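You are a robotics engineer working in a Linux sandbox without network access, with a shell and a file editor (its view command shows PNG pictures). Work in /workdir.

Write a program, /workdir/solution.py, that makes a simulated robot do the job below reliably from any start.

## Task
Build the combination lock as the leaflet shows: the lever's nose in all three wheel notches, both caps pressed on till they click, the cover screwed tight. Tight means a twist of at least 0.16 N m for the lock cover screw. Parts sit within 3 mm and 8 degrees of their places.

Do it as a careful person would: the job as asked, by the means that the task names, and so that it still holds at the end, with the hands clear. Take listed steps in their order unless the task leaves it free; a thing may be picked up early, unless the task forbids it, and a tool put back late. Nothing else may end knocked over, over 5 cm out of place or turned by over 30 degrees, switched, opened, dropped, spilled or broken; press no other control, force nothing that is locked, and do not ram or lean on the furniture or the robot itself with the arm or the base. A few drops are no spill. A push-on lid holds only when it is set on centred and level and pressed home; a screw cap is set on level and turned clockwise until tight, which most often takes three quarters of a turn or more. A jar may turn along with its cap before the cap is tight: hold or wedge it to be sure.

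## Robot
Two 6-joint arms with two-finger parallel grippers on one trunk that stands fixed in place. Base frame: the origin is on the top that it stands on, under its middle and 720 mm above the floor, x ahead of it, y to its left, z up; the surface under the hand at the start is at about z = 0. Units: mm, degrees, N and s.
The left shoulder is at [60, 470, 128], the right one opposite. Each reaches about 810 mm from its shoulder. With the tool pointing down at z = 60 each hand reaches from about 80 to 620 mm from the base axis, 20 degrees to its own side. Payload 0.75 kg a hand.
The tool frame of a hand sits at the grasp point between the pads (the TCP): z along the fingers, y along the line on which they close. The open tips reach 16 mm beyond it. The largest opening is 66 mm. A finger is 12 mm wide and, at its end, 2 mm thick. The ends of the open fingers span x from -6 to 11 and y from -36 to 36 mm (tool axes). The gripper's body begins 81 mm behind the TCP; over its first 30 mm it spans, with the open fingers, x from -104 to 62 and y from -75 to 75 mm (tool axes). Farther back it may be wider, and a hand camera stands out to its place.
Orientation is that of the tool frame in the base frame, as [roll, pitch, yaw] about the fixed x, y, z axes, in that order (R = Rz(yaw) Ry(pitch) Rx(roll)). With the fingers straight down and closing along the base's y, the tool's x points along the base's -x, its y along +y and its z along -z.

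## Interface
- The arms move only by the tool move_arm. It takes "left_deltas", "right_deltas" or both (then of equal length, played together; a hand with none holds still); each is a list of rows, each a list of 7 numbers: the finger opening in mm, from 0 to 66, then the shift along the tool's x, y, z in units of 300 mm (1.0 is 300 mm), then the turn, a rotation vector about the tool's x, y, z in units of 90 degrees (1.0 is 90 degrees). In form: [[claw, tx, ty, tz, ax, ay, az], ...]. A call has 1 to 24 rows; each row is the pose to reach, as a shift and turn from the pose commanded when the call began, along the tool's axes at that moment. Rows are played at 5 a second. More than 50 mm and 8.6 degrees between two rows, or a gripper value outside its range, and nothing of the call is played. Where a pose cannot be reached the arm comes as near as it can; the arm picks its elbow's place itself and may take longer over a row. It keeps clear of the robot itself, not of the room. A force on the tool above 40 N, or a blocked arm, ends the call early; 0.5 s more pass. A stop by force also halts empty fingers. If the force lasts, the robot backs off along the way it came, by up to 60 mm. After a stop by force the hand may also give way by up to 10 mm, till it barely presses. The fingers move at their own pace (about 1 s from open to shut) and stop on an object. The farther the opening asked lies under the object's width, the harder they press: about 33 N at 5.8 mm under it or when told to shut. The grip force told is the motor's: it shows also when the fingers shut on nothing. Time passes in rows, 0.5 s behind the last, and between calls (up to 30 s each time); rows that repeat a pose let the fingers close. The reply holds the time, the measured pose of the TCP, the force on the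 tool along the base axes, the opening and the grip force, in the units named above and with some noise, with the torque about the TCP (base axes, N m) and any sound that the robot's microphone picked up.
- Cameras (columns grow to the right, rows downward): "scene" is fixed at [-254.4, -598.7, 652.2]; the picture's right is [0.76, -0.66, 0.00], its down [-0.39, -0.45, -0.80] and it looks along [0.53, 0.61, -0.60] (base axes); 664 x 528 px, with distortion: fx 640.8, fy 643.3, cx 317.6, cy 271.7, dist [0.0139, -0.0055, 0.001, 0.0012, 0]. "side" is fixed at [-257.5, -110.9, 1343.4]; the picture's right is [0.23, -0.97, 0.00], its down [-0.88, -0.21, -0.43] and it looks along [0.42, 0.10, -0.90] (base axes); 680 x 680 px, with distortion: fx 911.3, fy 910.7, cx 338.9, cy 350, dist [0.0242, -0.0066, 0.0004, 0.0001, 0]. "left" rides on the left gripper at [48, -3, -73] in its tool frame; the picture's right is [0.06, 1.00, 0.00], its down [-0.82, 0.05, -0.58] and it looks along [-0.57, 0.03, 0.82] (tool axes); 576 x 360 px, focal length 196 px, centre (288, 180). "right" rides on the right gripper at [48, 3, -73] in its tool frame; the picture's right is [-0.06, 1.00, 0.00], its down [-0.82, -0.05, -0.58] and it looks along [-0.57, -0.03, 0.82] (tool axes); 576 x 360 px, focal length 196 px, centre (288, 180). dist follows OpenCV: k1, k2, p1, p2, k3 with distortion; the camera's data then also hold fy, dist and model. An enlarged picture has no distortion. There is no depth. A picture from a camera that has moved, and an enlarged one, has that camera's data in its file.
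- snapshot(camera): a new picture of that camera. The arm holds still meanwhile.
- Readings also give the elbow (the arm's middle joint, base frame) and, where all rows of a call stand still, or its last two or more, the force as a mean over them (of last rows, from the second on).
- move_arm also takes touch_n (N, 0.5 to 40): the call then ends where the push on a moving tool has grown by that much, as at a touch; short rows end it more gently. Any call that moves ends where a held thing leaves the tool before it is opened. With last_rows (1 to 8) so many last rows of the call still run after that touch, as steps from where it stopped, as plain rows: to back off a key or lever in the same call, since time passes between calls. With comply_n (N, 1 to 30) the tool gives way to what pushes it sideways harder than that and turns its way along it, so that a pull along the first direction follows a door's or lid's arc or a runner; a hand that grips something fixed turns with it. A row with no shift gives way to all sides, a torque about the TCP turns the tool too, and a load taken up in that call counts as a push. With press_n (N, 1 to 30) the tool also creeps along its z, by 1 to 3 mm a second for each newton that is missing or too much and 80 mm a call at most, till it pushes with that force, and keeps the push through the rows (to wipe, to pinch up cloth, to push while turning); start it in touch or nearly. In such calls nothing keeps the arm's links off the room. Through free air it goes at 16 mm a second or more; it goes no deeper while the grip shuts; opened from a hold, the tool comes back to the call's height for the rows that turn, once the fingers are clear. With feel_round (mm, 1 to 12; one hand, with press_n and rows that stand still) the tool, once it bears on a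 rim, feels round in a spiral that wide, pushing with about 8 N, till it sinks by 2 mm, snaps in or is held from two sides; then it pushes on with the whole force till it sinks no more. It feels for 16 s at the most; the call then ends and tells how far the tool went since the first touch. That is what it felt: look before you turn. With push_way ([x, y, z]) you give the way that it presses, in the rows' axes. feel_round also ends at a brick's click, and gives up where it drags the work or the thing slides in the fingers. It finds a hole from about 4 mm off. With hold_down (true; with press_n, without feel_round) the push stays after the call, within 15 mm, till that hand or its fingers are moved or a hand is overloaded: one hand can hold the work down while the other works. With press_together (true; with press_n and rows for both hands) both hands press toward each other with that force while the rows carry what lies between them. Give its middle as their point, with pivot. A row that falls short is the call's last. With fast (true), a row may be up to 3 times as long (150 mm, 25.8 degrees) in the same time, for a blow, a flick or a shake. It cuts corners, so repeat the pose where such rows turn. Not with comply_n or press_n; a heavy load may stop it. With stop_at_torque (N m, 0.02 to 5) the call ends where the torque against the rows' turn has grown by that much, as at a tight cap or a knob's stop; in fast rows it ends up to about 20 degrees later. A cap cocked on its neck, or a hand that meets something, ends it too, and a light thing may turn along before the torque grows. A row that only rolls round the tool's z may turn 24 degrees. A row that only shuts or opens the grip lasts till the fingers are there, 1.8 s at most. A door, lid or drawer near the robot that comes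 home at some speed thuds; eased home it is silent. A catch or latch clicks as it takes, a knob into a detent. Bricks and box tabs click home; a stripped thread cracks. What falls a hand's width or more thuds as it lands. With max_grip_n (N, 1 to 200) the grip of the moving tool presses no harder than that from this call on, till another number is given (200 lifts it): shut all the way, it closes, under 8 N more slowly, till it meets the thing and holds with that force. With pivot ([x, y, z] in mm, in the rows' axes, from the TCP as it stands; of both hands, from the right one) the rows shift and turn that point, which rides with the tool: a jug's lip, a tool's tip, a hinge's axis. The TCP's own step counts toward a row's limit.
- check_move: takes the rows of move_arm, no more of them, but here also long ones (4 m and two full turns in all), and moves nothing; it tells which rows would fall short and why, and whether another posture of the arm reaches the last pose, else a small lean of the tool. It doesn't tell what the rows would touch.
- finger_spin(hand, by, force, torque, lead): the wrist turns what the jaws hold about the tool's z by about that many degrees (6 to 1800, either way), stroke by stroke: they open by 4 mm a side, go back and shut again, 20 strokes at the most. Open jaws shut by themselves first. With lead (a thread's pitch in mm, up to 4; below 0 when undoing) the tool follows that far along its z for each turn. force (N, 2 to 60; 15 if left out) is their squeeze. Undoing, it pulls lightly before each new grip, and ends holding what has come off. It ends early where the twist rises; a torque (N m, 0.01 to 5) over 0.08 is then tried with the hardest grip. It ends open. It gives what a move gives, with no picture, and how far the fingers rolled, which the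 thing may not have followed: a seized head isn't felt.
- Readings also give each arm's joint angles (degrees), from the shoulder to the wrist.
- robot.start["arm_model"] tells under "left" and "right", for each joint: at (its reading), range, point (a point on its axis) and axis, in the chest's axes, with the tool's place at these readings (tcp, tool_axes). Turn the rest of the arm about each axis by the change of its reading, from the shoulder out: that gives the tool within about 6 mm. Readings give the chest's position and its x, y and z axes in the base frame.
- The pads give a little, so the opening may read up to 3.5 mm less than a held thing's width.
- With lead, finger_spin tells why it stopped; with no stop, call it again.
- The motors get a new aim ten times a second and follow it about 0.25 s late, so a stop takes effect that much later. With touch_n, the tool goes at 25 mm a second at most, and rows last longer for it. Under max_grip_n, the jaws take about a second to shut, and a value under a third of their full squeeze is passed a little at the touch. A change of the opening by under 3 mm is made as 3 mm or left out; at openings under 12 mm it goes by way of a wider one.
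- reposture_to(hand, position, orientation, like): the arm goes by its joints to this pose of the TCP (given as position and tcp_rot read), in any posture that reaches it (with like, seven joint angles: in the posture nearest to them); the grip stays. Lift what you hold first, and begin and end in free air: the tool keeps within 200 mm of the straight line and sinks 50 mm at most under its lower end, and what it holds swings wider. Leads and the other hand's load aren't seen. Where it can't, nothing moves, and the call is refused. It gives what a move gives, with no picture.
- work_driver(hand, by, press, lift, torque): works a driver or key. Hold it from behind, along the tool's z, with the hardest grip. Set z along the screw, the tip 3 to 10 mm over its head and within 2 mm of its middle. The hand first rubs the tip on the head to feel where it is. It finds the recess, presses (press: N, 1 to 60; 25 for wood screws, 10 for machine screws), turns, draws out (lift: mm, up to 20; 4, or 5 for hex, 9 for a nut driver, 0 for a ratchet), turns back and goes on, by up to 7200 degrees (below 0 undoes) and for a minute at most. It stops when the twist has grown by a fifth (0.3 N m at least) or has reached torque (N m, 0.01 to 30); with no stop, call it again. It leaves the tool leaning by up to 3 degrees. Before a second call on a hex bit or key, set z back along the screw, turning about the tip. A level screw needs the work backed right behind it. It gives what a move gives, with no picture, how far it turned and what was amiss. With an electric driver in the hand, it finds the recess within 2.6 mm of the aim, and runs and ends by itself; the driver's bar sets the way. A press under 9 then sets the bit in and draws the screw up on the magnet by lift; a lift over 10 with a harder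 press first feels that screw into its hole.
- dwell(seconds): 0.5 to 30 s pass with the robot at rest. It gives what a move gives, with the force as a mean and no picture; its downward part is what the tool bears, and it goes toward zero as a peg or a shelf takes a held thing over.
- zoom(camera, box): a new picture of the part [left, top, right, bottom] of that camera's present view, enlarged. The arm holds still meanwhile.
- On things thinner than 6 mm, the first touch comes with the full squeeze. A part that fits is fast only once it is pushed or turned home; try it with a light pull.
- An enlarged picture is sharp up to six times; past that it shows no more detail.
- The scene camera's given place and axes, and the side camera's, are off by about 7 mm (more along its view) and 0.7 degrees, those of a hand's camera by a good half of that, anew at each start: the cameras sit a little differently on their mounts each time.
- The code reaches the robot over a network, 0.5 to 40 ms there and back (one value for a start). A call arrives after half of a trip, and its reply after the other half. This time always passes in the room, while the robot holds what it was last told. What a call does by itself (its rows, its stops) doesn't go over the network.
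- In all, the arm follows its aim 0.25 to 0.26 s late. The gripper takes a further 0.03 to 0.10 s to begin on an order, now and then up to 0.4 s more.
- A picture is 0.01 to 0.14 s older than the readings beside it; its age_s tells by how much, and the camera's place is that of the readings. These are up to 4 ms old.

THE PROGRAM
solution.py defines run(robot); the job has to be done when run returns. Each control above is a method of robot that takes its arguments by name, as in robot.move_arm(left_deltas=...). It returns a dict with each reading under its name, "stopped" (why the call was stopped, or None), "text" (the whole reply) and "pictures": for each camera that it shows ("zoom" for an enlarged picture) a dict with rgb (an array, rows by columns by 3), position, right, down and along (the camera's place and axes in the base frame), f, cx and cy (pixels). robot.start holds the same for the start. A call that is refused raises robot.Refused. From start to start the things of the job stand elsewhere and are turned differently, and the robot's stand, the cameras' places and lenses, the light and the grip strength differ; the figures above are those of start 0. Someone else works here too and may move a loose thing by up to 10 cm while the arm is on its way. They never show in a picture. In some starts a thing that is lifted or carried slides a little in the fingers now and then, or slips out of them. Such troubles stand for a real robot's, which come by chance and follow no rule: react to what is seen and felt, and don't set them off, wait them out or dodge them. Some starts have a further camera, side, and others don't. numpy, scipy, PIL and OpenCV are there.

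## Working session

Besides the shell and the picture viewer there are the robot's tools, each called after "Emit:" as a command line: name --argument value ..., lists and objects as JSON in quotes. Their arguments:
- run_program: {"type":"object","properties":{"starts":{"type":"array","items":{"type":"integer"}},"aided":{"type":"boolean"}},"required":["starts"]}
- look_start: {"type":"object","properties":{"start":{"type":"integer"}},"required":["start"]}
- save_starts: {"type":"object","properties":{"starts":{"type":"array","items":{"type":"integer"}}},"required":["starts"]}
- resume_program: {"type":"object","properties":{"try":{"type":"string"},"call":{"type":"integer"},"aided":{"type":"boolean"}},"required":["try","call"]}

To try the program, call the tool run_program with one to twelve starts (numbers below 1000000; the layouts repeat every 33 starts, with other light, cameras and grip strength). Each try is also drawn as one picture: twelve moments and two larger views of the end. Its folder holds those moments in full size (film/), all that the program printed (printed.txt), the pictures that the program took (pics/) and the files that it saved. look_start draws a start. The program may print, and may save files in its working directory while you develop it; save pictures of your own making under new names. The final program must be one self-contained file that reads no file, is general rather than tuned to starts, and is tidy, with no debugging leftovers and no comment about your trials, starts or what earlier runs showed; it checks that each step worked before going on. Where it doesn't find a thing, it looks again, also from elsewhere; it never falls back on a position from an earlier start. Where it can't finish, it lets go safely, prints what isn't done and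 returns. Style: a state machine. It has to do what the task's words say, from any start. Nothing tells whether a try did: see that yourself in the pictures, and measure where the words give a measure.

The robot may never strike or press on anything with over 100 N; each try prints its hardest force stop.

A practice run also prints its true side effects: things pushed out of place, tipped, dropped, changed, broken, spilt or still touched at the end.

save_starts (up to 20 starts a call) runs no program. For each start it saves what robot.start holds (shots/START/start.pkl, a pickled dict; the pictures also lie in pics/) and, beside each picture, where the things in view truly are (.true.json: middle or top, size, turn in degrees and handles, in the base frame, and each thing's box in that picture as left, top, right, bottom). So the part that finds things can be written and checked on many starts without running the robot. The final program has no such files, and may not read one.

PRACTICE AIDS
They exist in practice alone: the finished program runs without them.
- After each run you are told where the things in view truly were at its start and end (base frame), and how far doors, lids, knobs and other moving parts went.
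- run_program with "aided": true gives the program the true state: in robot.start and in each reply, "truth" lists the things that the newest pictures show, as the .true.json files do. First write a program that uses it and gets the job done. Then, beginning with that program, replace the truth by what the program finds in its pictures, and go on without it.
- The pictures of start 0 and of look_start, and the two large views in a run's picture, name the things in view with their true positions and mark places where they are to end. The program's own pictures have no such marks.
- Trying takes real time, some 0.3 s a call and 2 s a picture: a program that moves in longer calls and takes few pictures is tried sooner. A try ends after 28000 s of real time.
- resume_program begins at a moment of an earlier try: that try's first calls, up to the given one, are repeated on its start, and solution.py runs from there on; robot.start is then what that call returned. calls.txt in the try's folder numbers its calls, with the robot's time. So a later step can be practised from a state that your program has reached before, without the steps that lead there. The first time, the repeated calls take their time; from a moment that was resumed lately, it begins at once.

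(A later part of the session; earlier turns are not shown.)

```bash
cd /workdir && cat src/30_camera.py src/40_shape.py
```

```text
# ---------------------------------------------------------------- cameras and their calibration

class View:
    """A hand camera's picture and the true pose it was taken from."""

    def __init__(self, arm, picture):
        self.arm, self.rgb = arm, np.asarray(picture['rgb'], np.uint8)
        self.focal = float(picture['f'])
        self.centre = np.array([picture['cx'], picture['cy']]) - 0.5
        self.size = np.array(self.rgb.shape[1::-1])
        self.told_joints = arm.inverse(told_camera(picture) @ inv(arm.told_mount))
        self.width = self.gap = arm.read('grip_width')
        self.correction = np.eye(4)
        self.update()

    def update(self):
        self.pose = self.arm.forward(self.told_joints + self.arm.offset) @ self.arm.mount @ self.correction
        self.tool = self.pose @ inv(self.arm.mount)
        self.eye = self.pose[:3, 3]

    @property
    def fingers(self):
        return finger_shape(round(self.gap, 1)), self.tool

    def project(self, points):
        """Pixels and depths of points."""
        local = (points - self.eye) @ self.pose[:3, :3]
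        depth = np.maximum(local[..., 2:], 1e-3)
        return self.focal * local[..., :2] / depth + self.centre, depth[..., 0]

    def inside(self, pixels, margin=2):
        return np.all((pixels >= margin) & (pixels < self.size - 1 - margin), -1)

    def on_plane(self, pixel, height):
        ray = self.pose[:3, :3] @ np.append((np.asarray(pixel) - self.centre) / self.focal, 1)
        return self.eye + ray * (height - self.eye[Z]) / ray[Z]

    def homography(self, corner, cell, height):
        """From a level grid (rows along x, columns along y) to pixels."""
        plane = np.array([[0, cell, corner[X]], [cell, 0, corner[Y]], [0, 0, height]], float)
        plane[:, 2] -= self.eye
        lens = np.array([[self.focal, 0, self.centre[0]], [0, self.focal, self.centre[1]], [0, 0, 1]])
        return lens @ self.pose[:3, :3].T @ plane

    def from_above(self, image, corner, cell, shape, height):
        """An image of this view laid onto a level grid."""
        return cv2.warpPerspective(image, self.homography(corner, cell, height), shape[::-1],
                                   flags=cv2.INTER_LINEAR | cv2.WARP_INVERSE_MAP)


def take_view(arm, points=None):
    """A picture from a hand's camera, enlarged round the given points."""
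    if points is None:
        return View(arm, arm.link.call('snapshot', camera=arm.side)['pictures'][arm.side])
    local = apply(inv(arm.pose @ arm.mount), points)
    pixels = np.clip(arm.lens[:2] + arm.lens[2] * local[:, :2] / np.maximum(local[:, 2:], 1), 0, arm.frame)
    size = arm.frame * np.clip(np.ceil(72 * (np.ptp(pixels, axis=0) / arm.frame).max()) / 72, 1 / 6, 1)
    corner = np.clip(np.rint((pixels.min(0) + pixels.max(0) - size) / 2), 0, arm.frame - size)
    box = np.rint(np.r_[corner, corner + size]).astype(int).tolist()
    return View(arm, arm.link.call('zoom', camera=arm.side, box=box)['pictures']['zoom'])


def bench_features(view, cell=0.7, size=720):
    """Upright SIFT features of a view laid onto the bench: pixels, places and descriptors."""
    corner = view.on_plane(view.size / 2, 0)[:2] - cell * size / 2
    grey = cv2.cvtColor(view.rgb, cv2.COLOR_RGB2GRAY).astype(np.float32)
    grey = np.clip(120 * (grey / np.median(grey)) ** 0.6, 1, 255)
    flat = view.from_above(grey, corner, cell, (size, size), 5).astype(np.uint8)
    sift = cv2.SIFT_create(1300, contrastThreshold=0.008)
    found = sift.detect(flat, cv2.erode((flat > 0).astype(np.uint8), np.ones((15, 15))))
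    keys = list({key.pt: key for key in found}.values())
    for key in keys:
        key.angle = 0
    keys, descriptors = sift.compute(flat, keys)
    if len(keys) < 12:
        return np.zeros((0, 2)), np.zeros((0, 2)), np.zeros((0, 128), np.float32)
    spots = np.array([key.pt for key in keys]) - 0.25
    places = corner + cell * spots[:, ::-1]
    pixels, _ = view.project(np.c_[places, np.full(len(places), 5)])
    return pixels, places, np.sqrt(descriptors / descriptors.sum(1, keepdims=True))


def match_features(first, second, reach=75):
    """Index pairs of the features that two views share."""
    (_, here, mine), (_, there, yours) = first, second
    if min(len(here), len(there)) < 12 or norm(here.mean(0) - there.mean(0)) > 330:
        return np.zeros((0, 2), int)
    likeness = mine @ yours.T
    for axis in (X, Y):
        likeness *= abs(here[:, axis, None].astype(np.float32) - there[:, axis].astype(np.float32)) < reach
    rows, best = np.arange(len(here)), likeness.argmax(1)
    top, mutual = likeness[rows, best], likeness.argmax(0)[best] == rows
    likeness[rows, best] = 0
    good = rows[mutual & (top > 0.88) & (1 - top < 0.7 * (1 - likeness.max(1)))]
    if len(good) >= 12:
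        _, agree = cv2.findHomography(here[good], there[best[good]], cv2.RANSAC, 4.0)
        if agree is not None and agree.sum() >= 12:
            return np.c_[good, best[good]][agree.ravel() > 0]
    return np.zeros((0, 2), int)


def feature_tracks(views):
    """Landmarks seen three times or more: for each sighting its view, landmark and pixel; their places."""
    features = [bench_features(view) for view in views]
    first = np.cumsum([0] + [len(f[0]) for f in features])
    pairs = np.vstack([match_features(features[i], features[j]) + first[[i, j]]
                       for i in range(len(views)) for j in range(i)])
    graph = sparse.coo_matrix((np.ones(len(pairs)), pairs.T), shape=(first[-1], first[-1]))
    label = connected_components(graph, directed=False)[1]
    keep = np.bincount(label)[label] >= 3
    if keep.sum() < 300:
        raise Trouble('the pictures of the bench do not overlap')
    landmark = np.unique(label[keep], return_inverse=True)[1]
    pixels, places = (np.vstack([f[k] for f in features])[keep] for k in (0, 1))
    points = np.zeros((landmark.max() + 1, 3))
    points[landmark, :2] = places
    return np.repeat(np.arange(len(views)), np.diff(first))[keep], landmark, pixels, points


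def camera_slopes(view):
    """How the camera moves, in its own axes, with the six joint offsets and with its mount."""
    joints = view.told_joints + view.arm.offset + 0.01 * np.eye(6)
    moved = view.arm.forward(joints) @ view.arm.mount @ view.correction
    return np.c_[100 * pose_step(inv(view.pose) @ moved).T, np.eye(6)]


def adjust_bundle(arms, views, tracks, tolerances, mount_spread):
    """Fit joint offsets, camera mounts and landmarks to the sightings; gives the median error in pixels."""
    seen_in, landmark, pixels, points = tracks
    mounts = [arm.mount for arm in arms]
    count, rows = len(views), np.repeat(np.arange(2 * len(pixels)), 9)
    columns = np.c_[6 * seen_in[:, None] + np.arange(6), 6 * count + 3 * landmark[:, None] + np.arange(3)]
    spread = np.r_[np.tile([3.0] * 6 + [mount_spread] * 3 + [0.4] * 3, len(arms)),
                   np.tile([0.3] * 3 + [0.06] * 3, count)]
    stiffness = (0.4 / spread) ** 2
    focal = np.array([view.focal for view in views])[seen_in, None]
    centre = np.array([view.centre for view in views])[seen_in]
    for tolerance in tolerances:
        poses = np.array([view.pose for view in views])[seen_in]
        local = np.einsum('nji,nj->ni', poses[:, :3, :3], points[landmark] - poses[:, :3, 3])
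        error = pixels - centre - focal * local[:, :2] / local[:, 2:]
        weight = 1 / np.sqrt(1 + (error ** 2).sum(1) / tolerance ** 2)
        slope = np.zeros((len(local), 2, 3))
        slope[:, 0, 0] = slope[:, 1, 1] = focal[:, 0] / local[:, 2]
        slope[:, :, 2] = -focal * local[:, :2] / local[:, 2:] ** 2
        slope *= weight[:, None, None]
        blocks = np.concatenate([-slope, np.radians(np.cross(slope, local[:, None])),
                                 np.einsum('nak,njk->naj', slope, poses[:, :3, :3])], 2)
        jacobian = sparse.csr_matrix((blocks.ravel(), (rows, np.repeat(columns, 2, 0).ravel())))
        on_bench = np.zeros_like(points) + 1e-5
        on_bench[:, Z] += 0.1 / tolerance ** 2 / (1 + (points[:, Z] / (2 * tolerance)) ** 2) ** 2
        normal = (jacobian.T @ jacobian + sparse.diags(np.r_[np.zeros(6 * count), on_bench.ravel()])).tocsr()
        pull = jacobian.T @ (error * weight[:, None]).ravel()
        pull[6 * count + Z::3] -= on_bench[:, Z] * points[:, Z]
        cameras, marks = slice(6 * count), slice(6 * count, None)
        loose = normal[marks, marks].tobsr((3, 3))
        loose.data[:] = inv(loose.data)
        coupling = normal[cameras, marks]
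        reduced = normal[cameras, cameras].toarray() - (coupling @ loose @ coupling.T).toarray()
        chain = np.c_[np.zeros((6 * count, 12 * len(arms))), np.eye(6 * count)]
        for i, view in enumerate(views):
            k = arms.index(view.arm)
            chain[6 * i:6 * i + 6, 12 * k:12 * k + 12] = camera_slopes(view)
        now = np.concatenate([np.r_[arm.offset, pose_step(inv(mount) @ arm.mount)] for arm, mount in zip(arms, mounts)]
                             + [pose_step(view.correction) for view in views])
        step = np.linalg.solve(chain.T @ reduced @ chain + np.diag(stiffness),
                               chain.T @ (pull[cameras] - coupling @ (loose @ pull[marks])) - stiffness * now)
        points += np.clip(loose @ (pull[marks] - coupling.T @ (chain @ step)), -40, 40).reshape(-1, 3)
        for arm, change in zip(arms, step[:12 * len(arms)].reshape(-1, 12)):
            arm.offset, arm.aim = arm.offset + change[:6], arm.aim + change[:6]
            arm.mount = arm.mount @ small_pose(change[6:])
        for view, change in zip(views, step[12 * len(arms):].reshape(-1, 6)):
            view.correction = view.correction @ small_pose(change)
            view.update()
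    return float(np.median(norm(error, axis=1)))


# ---------------------------------------------------------------- shapes and how they are fitted to pictures

class Shape:
    """A rigid thing as convex solids, fixed edges and round walls whose outline depends on the view."""

    def __init__(self, spacing):
        self.spacing, self.edges, self.walls, self.solids = spacing, [], [], []

    def along(self, length):
        count = int(np.clip(np.ceil(length / self.spacing), 2, 48))
        return (np.arange(count)[:, None] + 0.5) / count

    def lines(self, *corners):
        for a, b in zip(np.array(corners, float), np.array(corners[1:], float)):
            points = a + self.along(norm(b - a)) * (b - a)
            self.edges.append(np.c_[points, np.tile(unit(b - a), (len(points), 1))])
        return self

    def ring(self, radius, z, at=(0, 0), gap=0.0):
        """A level circle, open by `gap` degrees to either side of the x axis."""
        angle = np.radians(gap + (360 - 2 * gap) * self.along(max(2 * np.pi * radius, 16 * self.spacing)))
        cos, sin, zero = np.cos(angle), np.sin(angle), 0 * angle
        self.edges.append(np.c_[at[0] + radius * cos, at[1] + radius * sin, z + zero, -sin, cos, zero])
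        return self

    def box(self, xs, ys, zs, rounding=0.0):
        """A block; rounded edges show a little inside its corners."""
        low, high = np.array([xs, ys, zs], float).T + [[0.3 * rounding], [-0.3 * rounding]]
        self.solids.append(np.array(list(product(*zip(low, high)))))
        for axis, corner in product(range(3), self.solids[-1]):
            if corner[axis] == low[axis]:
                step = np.eye(3)[axis]
                self.lines(corner + rounding * step, corner + (high[axis] - low[axis] - rounding) * step)
        return self

    def lathe(self, *profile, at=(0, 0), gap=0.0, smooth=False):
        """A round body through (radius, height) points, from the bottom up; a smooth one shows no rims."""
        around = np.radians(np.arange(0, 360, 22.5))
        rims = [np.c_[at[0] + r * np.cos(around), at[1] + r * np.sin(around), z + 0 * around] for r, z in profile]
        self.solids.append(np.vstack(rims))
        for (r0, z0), (r1, z1) in zip(profile, profile[1:]):
            for t in self.along(np.hypot(r1 - r0, z1 - z0))[:, 0]:
                self.walls.append([*at, r0 + t * (r1 - r0), z0 + t * (z1 - z0), (r1 - r0) / (z1 - z0)])
        for radius, z in () if smooth else profile:
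            self.ring(radius, z, at, gap)
        return self

    @cached_property
    def corners(self):
        return np.vstack(self.solids)

    @cached_property
    def middle(self):
        return (self.corners.min(0) + self.corners.max(0)) / 2

    @cached_property
    def radius(self):
        return norm(self.corners - self.middle, axis=1).max()

    @cached_property
    def breadth(self):
        return np.ptp(self.corners, axis=0)[:2].min()

    @cached_property
    def grain(self):
        """The step in which its place is searched."""
        return max(1.3, min(self.radius / 14, self.breadth / 10))

    @cached_property
    def faces(self):
        return [np.unique(ConvexHull(solid).equations.round(4), axis=0) for solid in self.solids]

    def outline(self, eye):
        """Points and directions of all edges as seen from `eye`, hidden ones included."""
        edges = list(self.edges)
        if self.walls:
            x, y, radius, z, slope = np.array(self.walls).T
            cosine = (radius + slope * (eye[Z] - z)) / np.hypot(eye[X] - x, eye[Y] - y)
            seen = abs(cosine) < 0.97
            for side in (-1, 1):
                angle = np.arctan2(eye[Y] - y, eye[X] - x) + side * np.arccos(np.clip(cosine, -1, 1))
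                cos, sin = np.cos(angle), np.sin(angle)
                edges.append(np.c_[x + radius * cos, y + radius * sin, z, slope * cos, slope * sin, 1 + 0 * z][seen])
        edges = np.vstack(edges)
        return edges[:, :3], unit(edges[:, 3:])

    def hides(self, points, eye, margin):
        """Which points the solids, grown by `margin`, hide from `eye`."""
        hidden = np.zeros(len(points), bool)
        for faces in self.faces:
            start = faces[:, :3] @ points.T + faces[:, 3:] - margin
            rise = faces[:, :3] @ eye[:, None] + faces[:, 3:] - margin - start
            cross = -start / np.where(rise == 0, 1e-9, rise)
            enter = np.where(rise < 0, cross, 0).max(0)
            hidden |= np.maximum(enter, 0) < np.where(rise >= 0, cross, 1).min(0)
        return hidden


FINGER_SECTIONS = np.array([  # z, x from, x to, inner face, outer face
    [15.8, -1.1, 8.8, -0.3, 1.1], [-25, -16.5, 16.5, 4.0, 19.5], [-52, -27, 27, 7.0, 27], [-72, -27, 27, 7.0, 27]])
FINGER_TIP, PAD_MIDDLE = 15.8, 3.5
HOUSING = [((-22, 22), (-73, 73), (-102, -72)), ((-118, -56), (-32, 32), (-142, -89)),
           ((38, 63), (-22, 22), (-96, -70)), ((-56, 40), (-38, 38), (-215, -80))]


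def finger_corners(width, side):
    return np.array([[[x, side * (width / 2 + y), z] for x, y in ((x0, y0), (x1, y0), (x1, y1), (x0, y1))]
                     for z, x0, x1, y0, y1 in FINGER_SECTIONS])


@lru_cache(maxsize=None)
def finger_shape(width):
    shape = Shape(1.5)
    for side in (-1, 1):
        sections = finger_corners(width, side)
        shape.solids += [np.vstack(sections[:2]), np.vstack(sections[1:])]
        shape.lines(*sections[0], sections[0, 0])
        for tip, knuckle in zip(*sections[:2]):
            shape.lines(tip, knuckle)
    return shape


def seen_edges(shape, pose, view, others=()):
    """The edge samples of a placed shape that a view shows: points, pixels, normals and pixels per mm."""
    eye = apply(inv(pose), view.eye)
    points, tangents = shape.outline(eye)
    keep = view.inside(view.project(apply(pose, points))[0], 4)
    keep[keep] = ~shape.hides(points[keep], eye, -0.08)
    points, tangents = apply(pose, points[keep]), tangents[keep] @ pose[:3, :3].T
    keep = np.ones(len(points), bool)
    for other, place in [*others, view.fingers]:
        if other is not shape:
            keep[keep] = ~other.hides(apply(inv(place), points[keep]), apply(inv(place), view.eye), 0.4)
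    pixels, depth = view.project(points[keep])
    along = view.project(points[keep] + 0.1 * tangents[keep])[0] - pixels
    return points[keep], pixels, unit(along)[:, ::-1] * [1, -1], view.focal / depth


@lru_cache(maxsize=12)
def log_picture(view, level):
    if level:
        return cv2.pyrDown(log_picture(view, level - 1))
    return cv2.GaussianBlur(np.log(view.rgb.astype(np.float32) + 15), (0, 0), 0.8)


def sample(image, pixels):
    flat = pixels.reshape(len(pixels), -1, 2).astype(np.float32)
    values = cv2.remap(image, flat, None, cv2.INTER_LINEAR, borderMode=cv2.BORDER_REPLICATE)
    return values.reshape(pixels.shape[:-1] + image.shape[2:])


def edge_strength(across, along):
    """0 to 1, from the changes of log colour across and along an expected edge."""
    contrast = np.maximum(np.sqrt(np.maximum((across ** 2).sum(-1) - 3 * (along ** 2).sum(-1), 0)) - 0.015, 0)
    return contrast / (contrast + 0.1)


def find_edges(view, pixels, normals, reach):
    """Offsets along the normals to edges within about `reach` pixels, and how strong these are."""
    level = int(np.clip(np.ceil(np.log2(np.median(reach) / 3.2)), 0, 4))
    taps = np.arange(-10, 11)
    tangents = normals[:, ::-1] * [-1, 1]
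    spots = (pixels[:, None, None] / 2 ** level + taps[:, None, None] * normals[:, None, None]
             + np.array([-1, 0, 1])[:, None] * tangents[:, None, None])
    strip = sample(log_picture(view, level), spots)
    strength = edge_strength((strip[:, 2:] - strip[:, :-2]).mean(2), strip[:, 1:-1, 2] - strip[:, 1:-1, 0])
    before, peak, after = strength[:, :-2], strength[:, 1:-1], strength[:, 2:]
    offset = (taps[2:-2] + (before - after) / np.minimum(2 * (before + after - 2 * peak), -1e-6)) * 2 ** level
    weight = np.where((peak > before) & (peak >= after), peak * np.exp(-0.5 * (offset / reach[:, None]) ** 2), 0)
    return (weight ** 2 * offset).sum(1) / ((weight ** 2).sum(1) + 1e-9), weight.max(1)


@dataclass
class Fit:
    pose: np.ndarray
    score: float = 0.0
    seen: int = 0


def fit(shape, pose, views, spread, reach, axes=np.eye(4), others=(), slack=0.3):
    """Fit a shape's pose to the edges in some views.

    `spread` is how far each shift and turn along `axes` may go, `reach` how far off the edges may be
    at first, and `slack` how far the views may disagree. The score is the share of edges found.
    """
    frame = make_pose(apply(pose, shape.middle), axes[:3, :3])
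    state = np.zeros(6 + 2 * len(views))
    stiffness = 1 / np.r_[spread, np.full(2 * len(views), slack if len(views) > 1 else 1e-3)] ** 2
    for blur in np.geomspace(reach, 0.3, 4 + int(2 * np.log2(max(reach / 0.3, 1)))).tolist() + [0.3]:
        placed = frame @ small_pose(state[:6]) @ inv(frame) @ pose
        normal, pull, found = np.diag(stiffness), -stiffness * state, []
        for i, view in enumerate(views):
            points, pixels, normals, scale = seen_edges(shape, placed, view, others)
            if len(points) < 6:
                continue
            drift = slice(6 + 2 * i, 8 + 2 * i)
            width = np.hypot(blur * scale, 0.8)
            offset, strength = find_edges(view, pixels + scale[:, None] * state[drift], normals, width)
            lean = ((pixels - view.centre) * normals).sum(1) / view.focal
            push = np.c_[normals, -lean] @ view.pose[:3, :3].T @ frame[:3, :3]
            slopes = np.zeros((len(points), len(state)))
            slopes[:, :3], slopes[:, drift] = push, normals
            slopes[:, 3:6] = np.radians(np.cross(apply(inv(frame), points) - state[:3], push))
            weight = strength * (scale / width) ** 2 * min(1.0, 60 / len(points))
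            normal += slopes.T @ (weight[:, None] * slopes)
            pull += slopes.T @ (weight * offset / scale)
            found.append(strength)
        state += np.linalg.solve(normal, pull)
    found = np.concatenate(found + [np.zeros(1)])
    return Fit(frame @ small_pose(state[:6]) @ inv(frame) @ pose, float(found.mean()), len(found) - 1)


def centre_on_fingers(arm, views):
    """Correct the place of a hand camera by where it sees its own fingertips."""
    own = [view for view in views if view.arm is arm]
    fits = [fit(*view.fingers, [view], [2] * 3 + [0.01] * 3, 2.0) for view in own]
    error = np.median([apply(inv(view.tool), found.pose[:3, 3]) for view, found in zip(own, fits)], 0)
    arm.mount = shift(*-error) @ arm.mount
    for view in own:
        view.update()


def calibrate(arms, views):
    """Find the joint offsets and camera mounts; gives the median error in pixels."""
    tracks = feature_tracks(views)
    adjust_bundle(arms, views, tracks, np.geomspace(40, 0.6, 13).tolist() + [0.6] * 5, 6.0)
    for arm in arms:
        centre_on_fingers(arm, views)
    return adjust_bundle(arms, views, tracks, [2, 1, 0.6, 0.6, 0.6, 0.6], 0.1)
```

```bash
cd /workdir && cat src/50_parts.py src/60_space.py
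```

```text
# ---------------------------------------------------------------- the lock and its parts
# The lock's frame stands on the bench under the main post, its x axis towards the bolt's end.

PILLARS, THIN_PIN, BOLT_PIN, LEVER_PIN = ((76, -31), (-34, 32)), (36, 31), (72, 0), (46.5, 0)


def base_shape():
    shape = Shape(2.5).box((-73, 117), (-60, 60), (0, 22.6), 1.8).box((-43.6, 87), (-42.1, 42.1), (22, 28), 0.7)
    shape.lathe((11, 29), (11, 34)).lathe((6, 34), (6, 74.8), (4.5, 76.3))
    shape.lathe((3, 29), (3, 54.3), (2, 55.3), at=THIN_PIN).lathe((3.5, 29), (3.5, 40.2), (2.5, 41.2), at=BOLT_PIN)
    for place in PILLARS:
        shape.lathe((6.9, 29), (6.9, 81.8), at=place).ring(3, 81.8, place)
    return shape.box((58, 84), (12.5, 17.5), (29, 34.8), 1).box((58, 84), (-17.5, -12.5), (29, 34.8), 1)


def wheel_shape():
    shape = Shape(1.5).lathe((27, 0), (27, 5), gap=9.6).ring(14.2, 5).ring(6.45, 5)
    return shape.lines((26.6, 4.5, 5), (19, 4.5, 5), (19, -4.5, 5), (26.6, -4.5, 5))


def cap_shape(radius, bore):
    return Shape(0.8).lathe((radius, 0), (radius, 10.6), (radius - 1.2, 12.3)).ring(radius, 7.6).ring(bore, 0)


def bolt_shape():
    shape = Shape(1.5).box((-15.5, 28.5), (-12, 12), (0, 17.5), 1).box((-36.3, -15), (-12, 12), (0, 4.5), 1)
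    return shape.lathe((3.5, 4.5), (3.5, 35.3), (2.5, 36.3), at=(-25.5, 0)).ring(4.8, 17.5)


def lever_shape():
    shape = Shape(1.0).box((-8.9, 8.9), (-8.9, 8.9), (0, 23), 1).box((8, 26), (-3, 3), (0, 23), 1)
    return shape.ring(4.2, 23).ring(4.2, 0)


def cover_shape():
    shape = Shape(3.0).box((-69, 69), (-46, 46), (0, 62), 2).lathe((14.1, 62), (14.1, 78)).ring(3.5, 78)
    for x, y in PILLARS:
        shape.ring(3.4, 62, (x - 22, y))
    return shape


def driver_shape():
    """The screwdriver, standing on its tip."""
    shape = Shape(2.0).lathe((0.8, 0), (2.3, 5), (2.3, 99.5), smooth=True).ring(2.3, 12.7).ring(2.3, 99.5)
    shape.lathe((8.5, 99.5), (12.7, 102.5), (13.7, 107.5), (12.6, 118.5), (12.9, 124.3), smooth=True).ring(12.9, 124.3)
    handle = (12.9, 124.3), (16, 142.5), (16.4, 162.5), (16.9, 185.2), (16.3, 192.5), (14.7, 198.7), (4, 202.2)
    return shape.lathe(*handle, smooth=True).ring(16.9, 185.2)


BASE, WHEEL, BOLT, LEVER, COVER = base_shape(), wheel_shape(), bolt_shape(), lever_shape(), cover_shape()
DRIVER = driver_shape()
TRAY = Shape(6.0).box((-113.6, 113.6), (-85, 85), (0, 9.6))
BOARD = Shape(5.0).box((-82, 82), (-90, 90), (0, 9.8)).box((45, 71), (-90, 0), (9.8, 16), 1)
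BOARD.lathe((2.5, 9.8), (2.5, 18), at=(57.3, 60))
POST_CAP, LEVER_CAP = cap_shape(10.5, 6.5), cap_shape(8.0, 4.0)
SPACER = Shape(1.0).lathe((12.4, 0), (12.4, 4)).ring(7.0, 4)
DISC = Shape(1.2).lathe((17.6, 0), (17.6, 5.5), (17, 6)).ring(6.6, 6)
SPRING = Shape(0.8).lathe((6.05, 0), (6.05, 16)).ring(3.6, 16).ring(3.6, 0)
PLUNGER = Shape(0.8).lathe((6.8, 0), (6.8, 18.7), (4, 21.8)).ring(6.8, 11.2).ring(3.5, 0)
SCREW = Shape(0.6).lathe((2, -12), (3, -10.5), (3, 0)).lathe((5.5, 0), (5.5, 3), (4.3, 4.1))


def grips(point, width, depths, turns=(0, 180), tilts=range(-180, 180, 5), across=(PAD_MIDDLE,)):
    """Tool poses that pinch a part at `point`, the tips `depths` beyond it; with their widths and costs."""
    turn, tilt, depth, x = grid(turns, tilts, depths, across)
    poses = shift(*point) @ rot(Z, turn) @ rot(Y, tilt) @ DOWN @ shift(-x, 0, depth - FINGER_TIP)
    return poses, np.full(len(poses), width), 0.25 * (max(depths) - depth) + 0.1 * abs(x - PAD_MIDDLE)


class Kind:
    """A kind of part: its shape, the turns that leave it the same, how it can lie and be held."""

    def __init__(self, shape, holds=(), rests=(0,), round_=True, reversible=False):
        self.shape, self.round = shape, round_
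        if holds:
            self.grips, self.widths, self.costs = (np.concatenate(column) for column in zip(*holds))
        self.spins = rot(Z, np.arange(0.0, 360, 15 if round_ else 360))
        if reversible:
            self.spins = np.vstack([self.spins, shift(z=2 * shape.middle[Z]) @ rot(X, 180) @ self.spins])
        self.rests = [self.grounded(turn if np.ndim(turn) else rot(Y, turn)) for turn in rests]

    def grounded(self, turn):
        """The pose with this turn that has its middle over the origin and touches the plane z = 0."""
        centred = turn @ shift(*-self.shape.middle)
        return shift(z=-apply(centred, self.shape.corners)[:, Z].min()) @ centred


RIM_TURNS = [turn for turn in range(0, 360, 10) if 25 < (turn + 90) % 180 < 155]
wheel = Kind(WHEEL, [grips((0, 0, 2.5), 54, (7.5, 4.5, 1.9), RIM_TURNS, (-20, -10, 0, 10, 20))], round_=False)
spacer = Kind(SPACER, [grips((0, 0, 2), 24.8, (7, 4, 1.5), (0,), (-20, -10, 0, 10, 20))], reversible=True)
disc = Kind(DISC, [grips((0, 0, 3), 35.2, (7.5, 4.5, 2.4), (0,), (-20, -10, 0, 10, 20))])
post_cap = Kind(POST_CAP, [grips((0, 0, 6.5), 21, (4.5, 2.5), (0,))], (0, 90, 180))
lever_cap = Kind(LEVER_CAP, [grips((0, 0, 6.5), 16, (4.5, 2.5), (0,))], (0, 90, 180))
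spring = Kind(SPRING, [grips((0, 0, 9), 12.1, (6.5, 4, 2), (0,))], (0, 90), reversible=True)
plunger = Kind(PLUNGER, [grips((0, 0, 11), 13.6, (7, 4, 2), (0,))], (0, 90, 180))
screw = Kind(SCREW, [grips((0, 0, 1.5), 11, (3.5, 2.5), (0,), across=(2, PAD_MIDDLE, 5.5))], (76, 180))
bolt = Kind(BOLT, [grips((x, 0, 12), 24, (4,)) for x in (0, 10, 16, 22)], round_=False)
lever = Kind(LEVER, [grips((0, 0, 13), 17.8, (7, 3)), grips((8.5, 0, 11.5), 35, (3,), (90, 270))],
             (0, rot(X, 90), -90), round_=False, reversible=True)
cover = Kind(COVER, [grips((0, 0, 70), 28.2, (6,), range(0, 360, 15), (-10, 0, 10))], round_=False)
driver = Kind(DRIVER, [grips((0, 0, 112), 27, (9, 6), (0,), (-116, -104, 104, 116))], (87,))
AXIAL_GRIP, HANDLE_WIDTH = shift(z=141) @ DOWN @ shift(x=-1), 32.0
base, tray, board = (Kind(shape, round_=False) for shape in (BASE, TRAY, BOARD))

# Colours as logarithms of red over green, blue over green and green, all relative to the bench top.
BRASS, STEEL, COPPER, BRONZE = (0.29, -0.8, 0.4), (0.08, -0.02, 1.0), (0.69, -0.57, -0.2), (0.24, -0.42, -0.25)
RED, BLUE, LIME, GREEN = (1.1, -0.15, -0.4), (-0.35, 0.54, 0.05), (-0.52, -0.54, 0.2), (-0.2, -0.26, -0.04)
BLACK, WOOD = (0.07, 0.02, -0.64), (0.36, -0.42, 0.2)


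@dataclass(eq=False)
class Part:
    name: str
    kind: Kind
    colour: tuple
    seat: np.ndarray = None     # its place in the lock's frame
    mouth: float = 0.0          # the height at which it first meets what it goes onto
    drop: float = 0.0           # how far above the seat it may be let go
    pose: np.ndarray = None
    fitted: bool = False

    @property
    def shape(self):
        return self.kind.shape

    @property
    def placed(self):
        return self.shape, self.pose

    @property
    def middle(self):
        return apply(self.pose, self.shape.middle)

    @property
    def target(self):
        return shift(z=self.drop) @ self.seat

    @property
    def entry(self):
        return self.mouth - self.seat[Z, 3]


def leaflet():
    """The parts in the order in which they go in."""
    parts = []
    for level, (metal, colour) in enumerate((('brass', BRASS), ('steel', STEEL), ('copper', COPPER))):
        parts += [Part(f'{metal} wheel', wheel, colour, shift(z=34 + 9 * level), 76.3, 3),
                  Part(f'spacer {level + 1}', spacer, LIME, shift(z=39 + 9 * level), 76.3, 8)]
    return parts + [
        Part('drive disc', disc, BLACK, shift(z=61), 76.3, 3),
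        Part('post cap', post_cap, RED, shift(z=68.5), 76.3),
        Part('bolt', bolt, STEEL, shift(*BOLT_PIN, 29), 41.2),
        Part('lever', lever, BRASS, shift(*LEVER_PIN, 33.5) @ rot(Z, 180), 65.5),
        Part('lever cap', lever_cap, BLUE, shift(*LEVER_PIN, 57.7), 65.5),
        Part('spring', spring, STEEL, shift(*THIN_PIN, 29), 55.3, 10),
        Part('plunger', plunger, BRASS, shift(*THIN_PIN, 45), 55.3),
        Part('cover', cover, GREEN, shift(22, 0, 23), 82),
        *[Part(f'screw {k + 1}', screw, STEEL, shift(*place, 91), 97) for k, place in enumerate(PILLARS)]]


# ---------------------------------------------------------------- free space and planning in it

CELL, MAP_CORNER, MAP_SHAPE = 1.5, np.array([-150.0, -570.0]), (560, 880)
LEVELS = np.r_[0:30:2, 30:102:3, 102:200:12, 230, 600]
HOVER, MOVE_COST = 45.0, 3.0
BEST_UPWARD = np.array([0.12, 0, -1])   # in tool axes: a slight lean puts the camera more nearly overhead


def map_cells(points):
    cells = np.clip(np.rint((points[..., :2] - MAP_CORNER) / CELL), 0, np.subtract(MAP_SHAPE, 1)).astype(int)
    return cells[..., 0], cells[..., 1]


def draw_solids(placed):
    """A height map of (shape, pose) pairs."""
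    height = np.zeros(MAP_SHAPE, np.float32)
    solids = [apply(pose, solid) for shape, pose in placed for solid in shape.solids]
    for solid in sorted(solids, key=lambda corners: corners[:, Z].max()):
        outline = cv2.convexHull(np.rint(16 * (solid[:, 1::-1] - MAP_CORNER[::-1]) / CELL).astype(np.int32))
        cv2.fillConvexPoly(height, outline, float(solid[:, Z].max()), shift=4)
    return height


def robot_body():
    """The room that the robot keeps free round its mast and shoulders."""
    shape = Shape(50.0)
    for radius, top in ((56, 70), (38, 110), (20, 590)):
        shape.lathe((radius, 0), (radius, top))
    for side, (radius, top) in product((-1, 1), ((118, 80), (88, 130), (50, 190))):
        shape.lathe((radius, 0), (radius, top), at=(60, 470 * side))
    return shape, np.eye(4)


def lattice(near, far, counts):
    """Points that fill the block between two four-cornered sections."""
    u, v, w = (t[:, None] for t in grid(*[np.linspace(0, 1, count) for count in counts]))
    a, b, c, d = near[:, None] * (1 - w) + far[:, None] * w
    return (a * (1 - u) + b * u) * (1 - v) + (d * (1 - u) + c * u) * v


@lru_cache(maxsize=None)
def hand_points(opening):
    blocks = []
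    for side in (-1, 1):
        tip, knuckle, root, _ = finger_corners(opening, side)
        blocks += [lattice(tip, knuckle, (4, 2, 10)), lattice(knuckle, root, (5, 3, 4))]
    for spans in HOUSING:
        blocks.append(np.transpose(grid(*[np.linspace(a, b, int((b - a) / 22) + 2) for a, b in spans])))
    return np.vstack(blocks)


class Space:
    """Where things stand, as heights and as the room to the side at each level."""

    def __init__(self, ground, placed):
        self.height = np.maximum(ground, draw_solids([robot_body(), *placed]))
        self.rooms = np.array([np.minimum(4 * CELL * cv2.distanceTransform(
            (self.height <= level).astype(np.uint8), cv2.DIST_L2, 5), 255).astype(np.uint8) for level in LEVELS])

    def room(self, points, below=0.0):
        """How far points, lowered by `below`, are from the nearest thing beside them."""
        cells, z = map_cells(points), points[..., Z] - below
        level = np.minimum(np.searchsorted(LEVELS, z), len(LEVELS) - 1)
        return np.where(z >= self.height[cells], self.rooms[level, *cells] / 4, 0)

    def crowding(self, tools, points, margin=0.0):
        """0 where points that ride with the tool have ample room, up to 1 where little; inf where they hit."""
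        back = np.maximum(FINGER_TIP - points[:, Z], 0)
        spare = self.room(apply(tools, points), 0.3 + 0.05 * back + margin) - (0.5 + 0.05 * back + margin)
        tight = (1 - spare / (4 + 0.08 * back)).max(-1, initial=0)
        return np.where(tight < 1, tight ** 2, np.inf)

    def posture_cost(self, arm, tools):
        """How awkward tool poses are for an arm; inf where it cannot take them."""
        joints = np.nan_to_num(arm.inverse(tools), nan=999)
        slack = np.minimum(joints - JOINT_LOW, JOINT_HIGH - joints)
        cost = (2 * np.clip(1 - slack / 30, 0, 1) ** 2 + (joints * [0, 0, 0, 1 / 120, 0, 1 / 250]) ** 2).sum(-1)
        elbow_room = self.room(arm.frames(joints)[0][..., :3, 3])
        return np.where((slack > 0).all(-1) & (elbow_room > 40), cost, np.inf)

    def hand_cost(self, arm, tools, openings):
        """The cost of bringing an open hand down to each of some tool poses."""
        cost = np.maximum(self.posture_cost(arm, tools), self.posture_cost(arm, shift(z=HOVER + 15) @ tools))
        for opening in set(openings):
            rows = np.flatnonzero((openings == opening) & np.isfinite(cost))
            for chunk in np.array_split(rows, len(rows) // 500 + 1):
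                cost[chunk] += 4 * self.crowding(tools[chunk], hand_points(opening))
        return cost

    def clearings(self, count):
        """Level, open spots between the arms where a part can be set down."""
        x, y = grid(np.arange(90, 400, 10), np.arange(-160, 260, 10))
        cells = map_cells(np.c_[x, y])
        spots = np.c_[x, y, self.height[cells]]
        level = (ndimage.minimum_filter(self.height, 41)[cells] > spots[:, Z] - 1) & (spots[:, Z] < 15)
        room = np.minimum(self.room(spots, -2), 60) + 0.5 * self.room(spots, -40)
        worth = np.where(level & (self.room(spots, -2) > 28), room - 0.3 * norm(spots[:, :2] - (130, 10), axis=1), -1e9)
        chosen = []
        while len(chosen) < count and worth.max() > -1e9:
            chosen.append(spots[worth.argmax()])
            worth[norm(spots - chosen[-1], axis=1) < 50] = -1e9
        return chosen

    def route(self, arm, goal, points):
        """Waypoints to the joints `goal` that keep the hand's and its load's points clear, as low as may be."""
        ends = arm.forward(np.array([arm.aim, goal]))
        middle = arm.inverse(shift(300, -150 * arm.sign, 220) @ DOWN)
        for margin, via, height in product((14, 4), ([], [middle]), (0, 70, 110, 150, 190, 230)):
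            first, last = (raised(arm, end, height) for end in ends)
            path = np.array([arm.aim, first, *via, last, goal])
            if np.isnan(path).any():
                continue
            tools = arm.forward(arm.between(path, 15))
            away = norm(tools[:, None, :2, 3] - ends[:, :2, 3], axis=-1).min(1)
            tools, margins = tools[away > 6], np.minimum(margin, 0.4 * (away[away > 6, None] - 6))
            if np.isfinite(self.crowding(tools, points, margins) + self.posture_cost(arm, tools)).all():
                return path[1:]
        raise Trouble('there is no clear way')


def raised(arm, T, height):
    """Joints for a pose lifted to at least `height`, drawn in if the arm is too short."""
    if T[Z, 3] >= height:
        return arm.inverse(T)
    T = shift(z=height - T[Z, 3]) @ T
    wrist = apply(T, (0, 0, -HAND_LENGTH)) - arm.shoulder
    excess = max(norm(wrist[:2]) - np.sqrt(595 ** 2 - wrist[Z] ** 2), 0)
    return arm.inverse(shift(*-excess * unit(wrist[:2])) @ T)


def jaw_opening(width):
    return np.minimum(np.ceil(width + 10), WIDE_OPEN)


@dataclass
class Move:
    """One pick and place: the part's pose at both ends and the tool's pose on the part."""
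    arm: Arm
    start: np.ndarray
    goal: np.ndarray
    grip: np.ndarray
    width: float
    final: bool
    cost: float


def grip_costs(space, arm, kind, poses, tilt_scale):
    """For each pose of a part and each grip the least cost, and the spin of the part that gives it."""
    turned = poses[:, None] @ kind.spins
    upward = np.einsum('psi,gij->psgj', turned[..., Z, :3], kind.grips[:, :3, :3])
    tilt, roll = angle_between(upward, -UP), 90 - angle_between(upward, np.eye(3)[Y])
    least_roll = abs(roll).min((1, 2), keepdims=True)
    pose, spin, grip = index = np.nonzero((tilt < 58) & (abs(roll) < least_roll + 8))
    cost = np.full(tilt.shape, np.inf)
    cost[index] = (space.hand_cost(arm, turned[pose, spin] @ kind.grips[grip], jaw_opening(kind.widths[grip]))
                   + (angle_between(upward[index], BEST_UPWARD) / tilt_scale) ** 2 + (roll[index] / 15) ** 2
                   + kind.costs[grip])
    return cost.min(1), cost.argmin(1)


def plan_move(space, arms, kind, pose, seat, spots):
    """The first move of the cheapest chain that takes a part to its seat, setting it down at `spots` if need be."""
    stations = [shift(*spot) @ rot(Z, turn) @ rest for spot in spots for rest in kind.rests
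                for turn in range(0, 360, 360 if kind.round and abs(rest[Z, Z]) > 0.999 else 30)]
    poses = np.array([pose, *stations, seat])
    tables = []
    for arm in arms:
        loose, seated = grip_costs(space, arm, kind, poses[:-1], 35), grip_costs(space, arm, kind, poses[-1:], 14)
        tables.append([np.vstack(pair) for pair in zip(loose, seated)])
    cost, spin = map(np.array, zip(*tables))
    to_go = np.r_[np.full(len(poses) - 1, np.inf), 0]
    for _ in range(4):
        onward = cost + to_go[:, None]
        total = MOVE_COST + cost + onward.min(1, keepdims=True)
        to_go[1:-1] = total.min((0, 2))[1:-1]
    a, g = np.unravel_index(total[:, 0].argmin(), total[:, 0].shape)
    goal = onward[a, :, g].argmin()
    return Move(arms[a], poses[0] @ kind.spins[spin[a, 0, g]], poses[goal] @ kind.spins[spin[a, goal, g]],
                kind.grips[g], kind.widths[g], goal == len(poses) - 1, total[a, 0, g])
```

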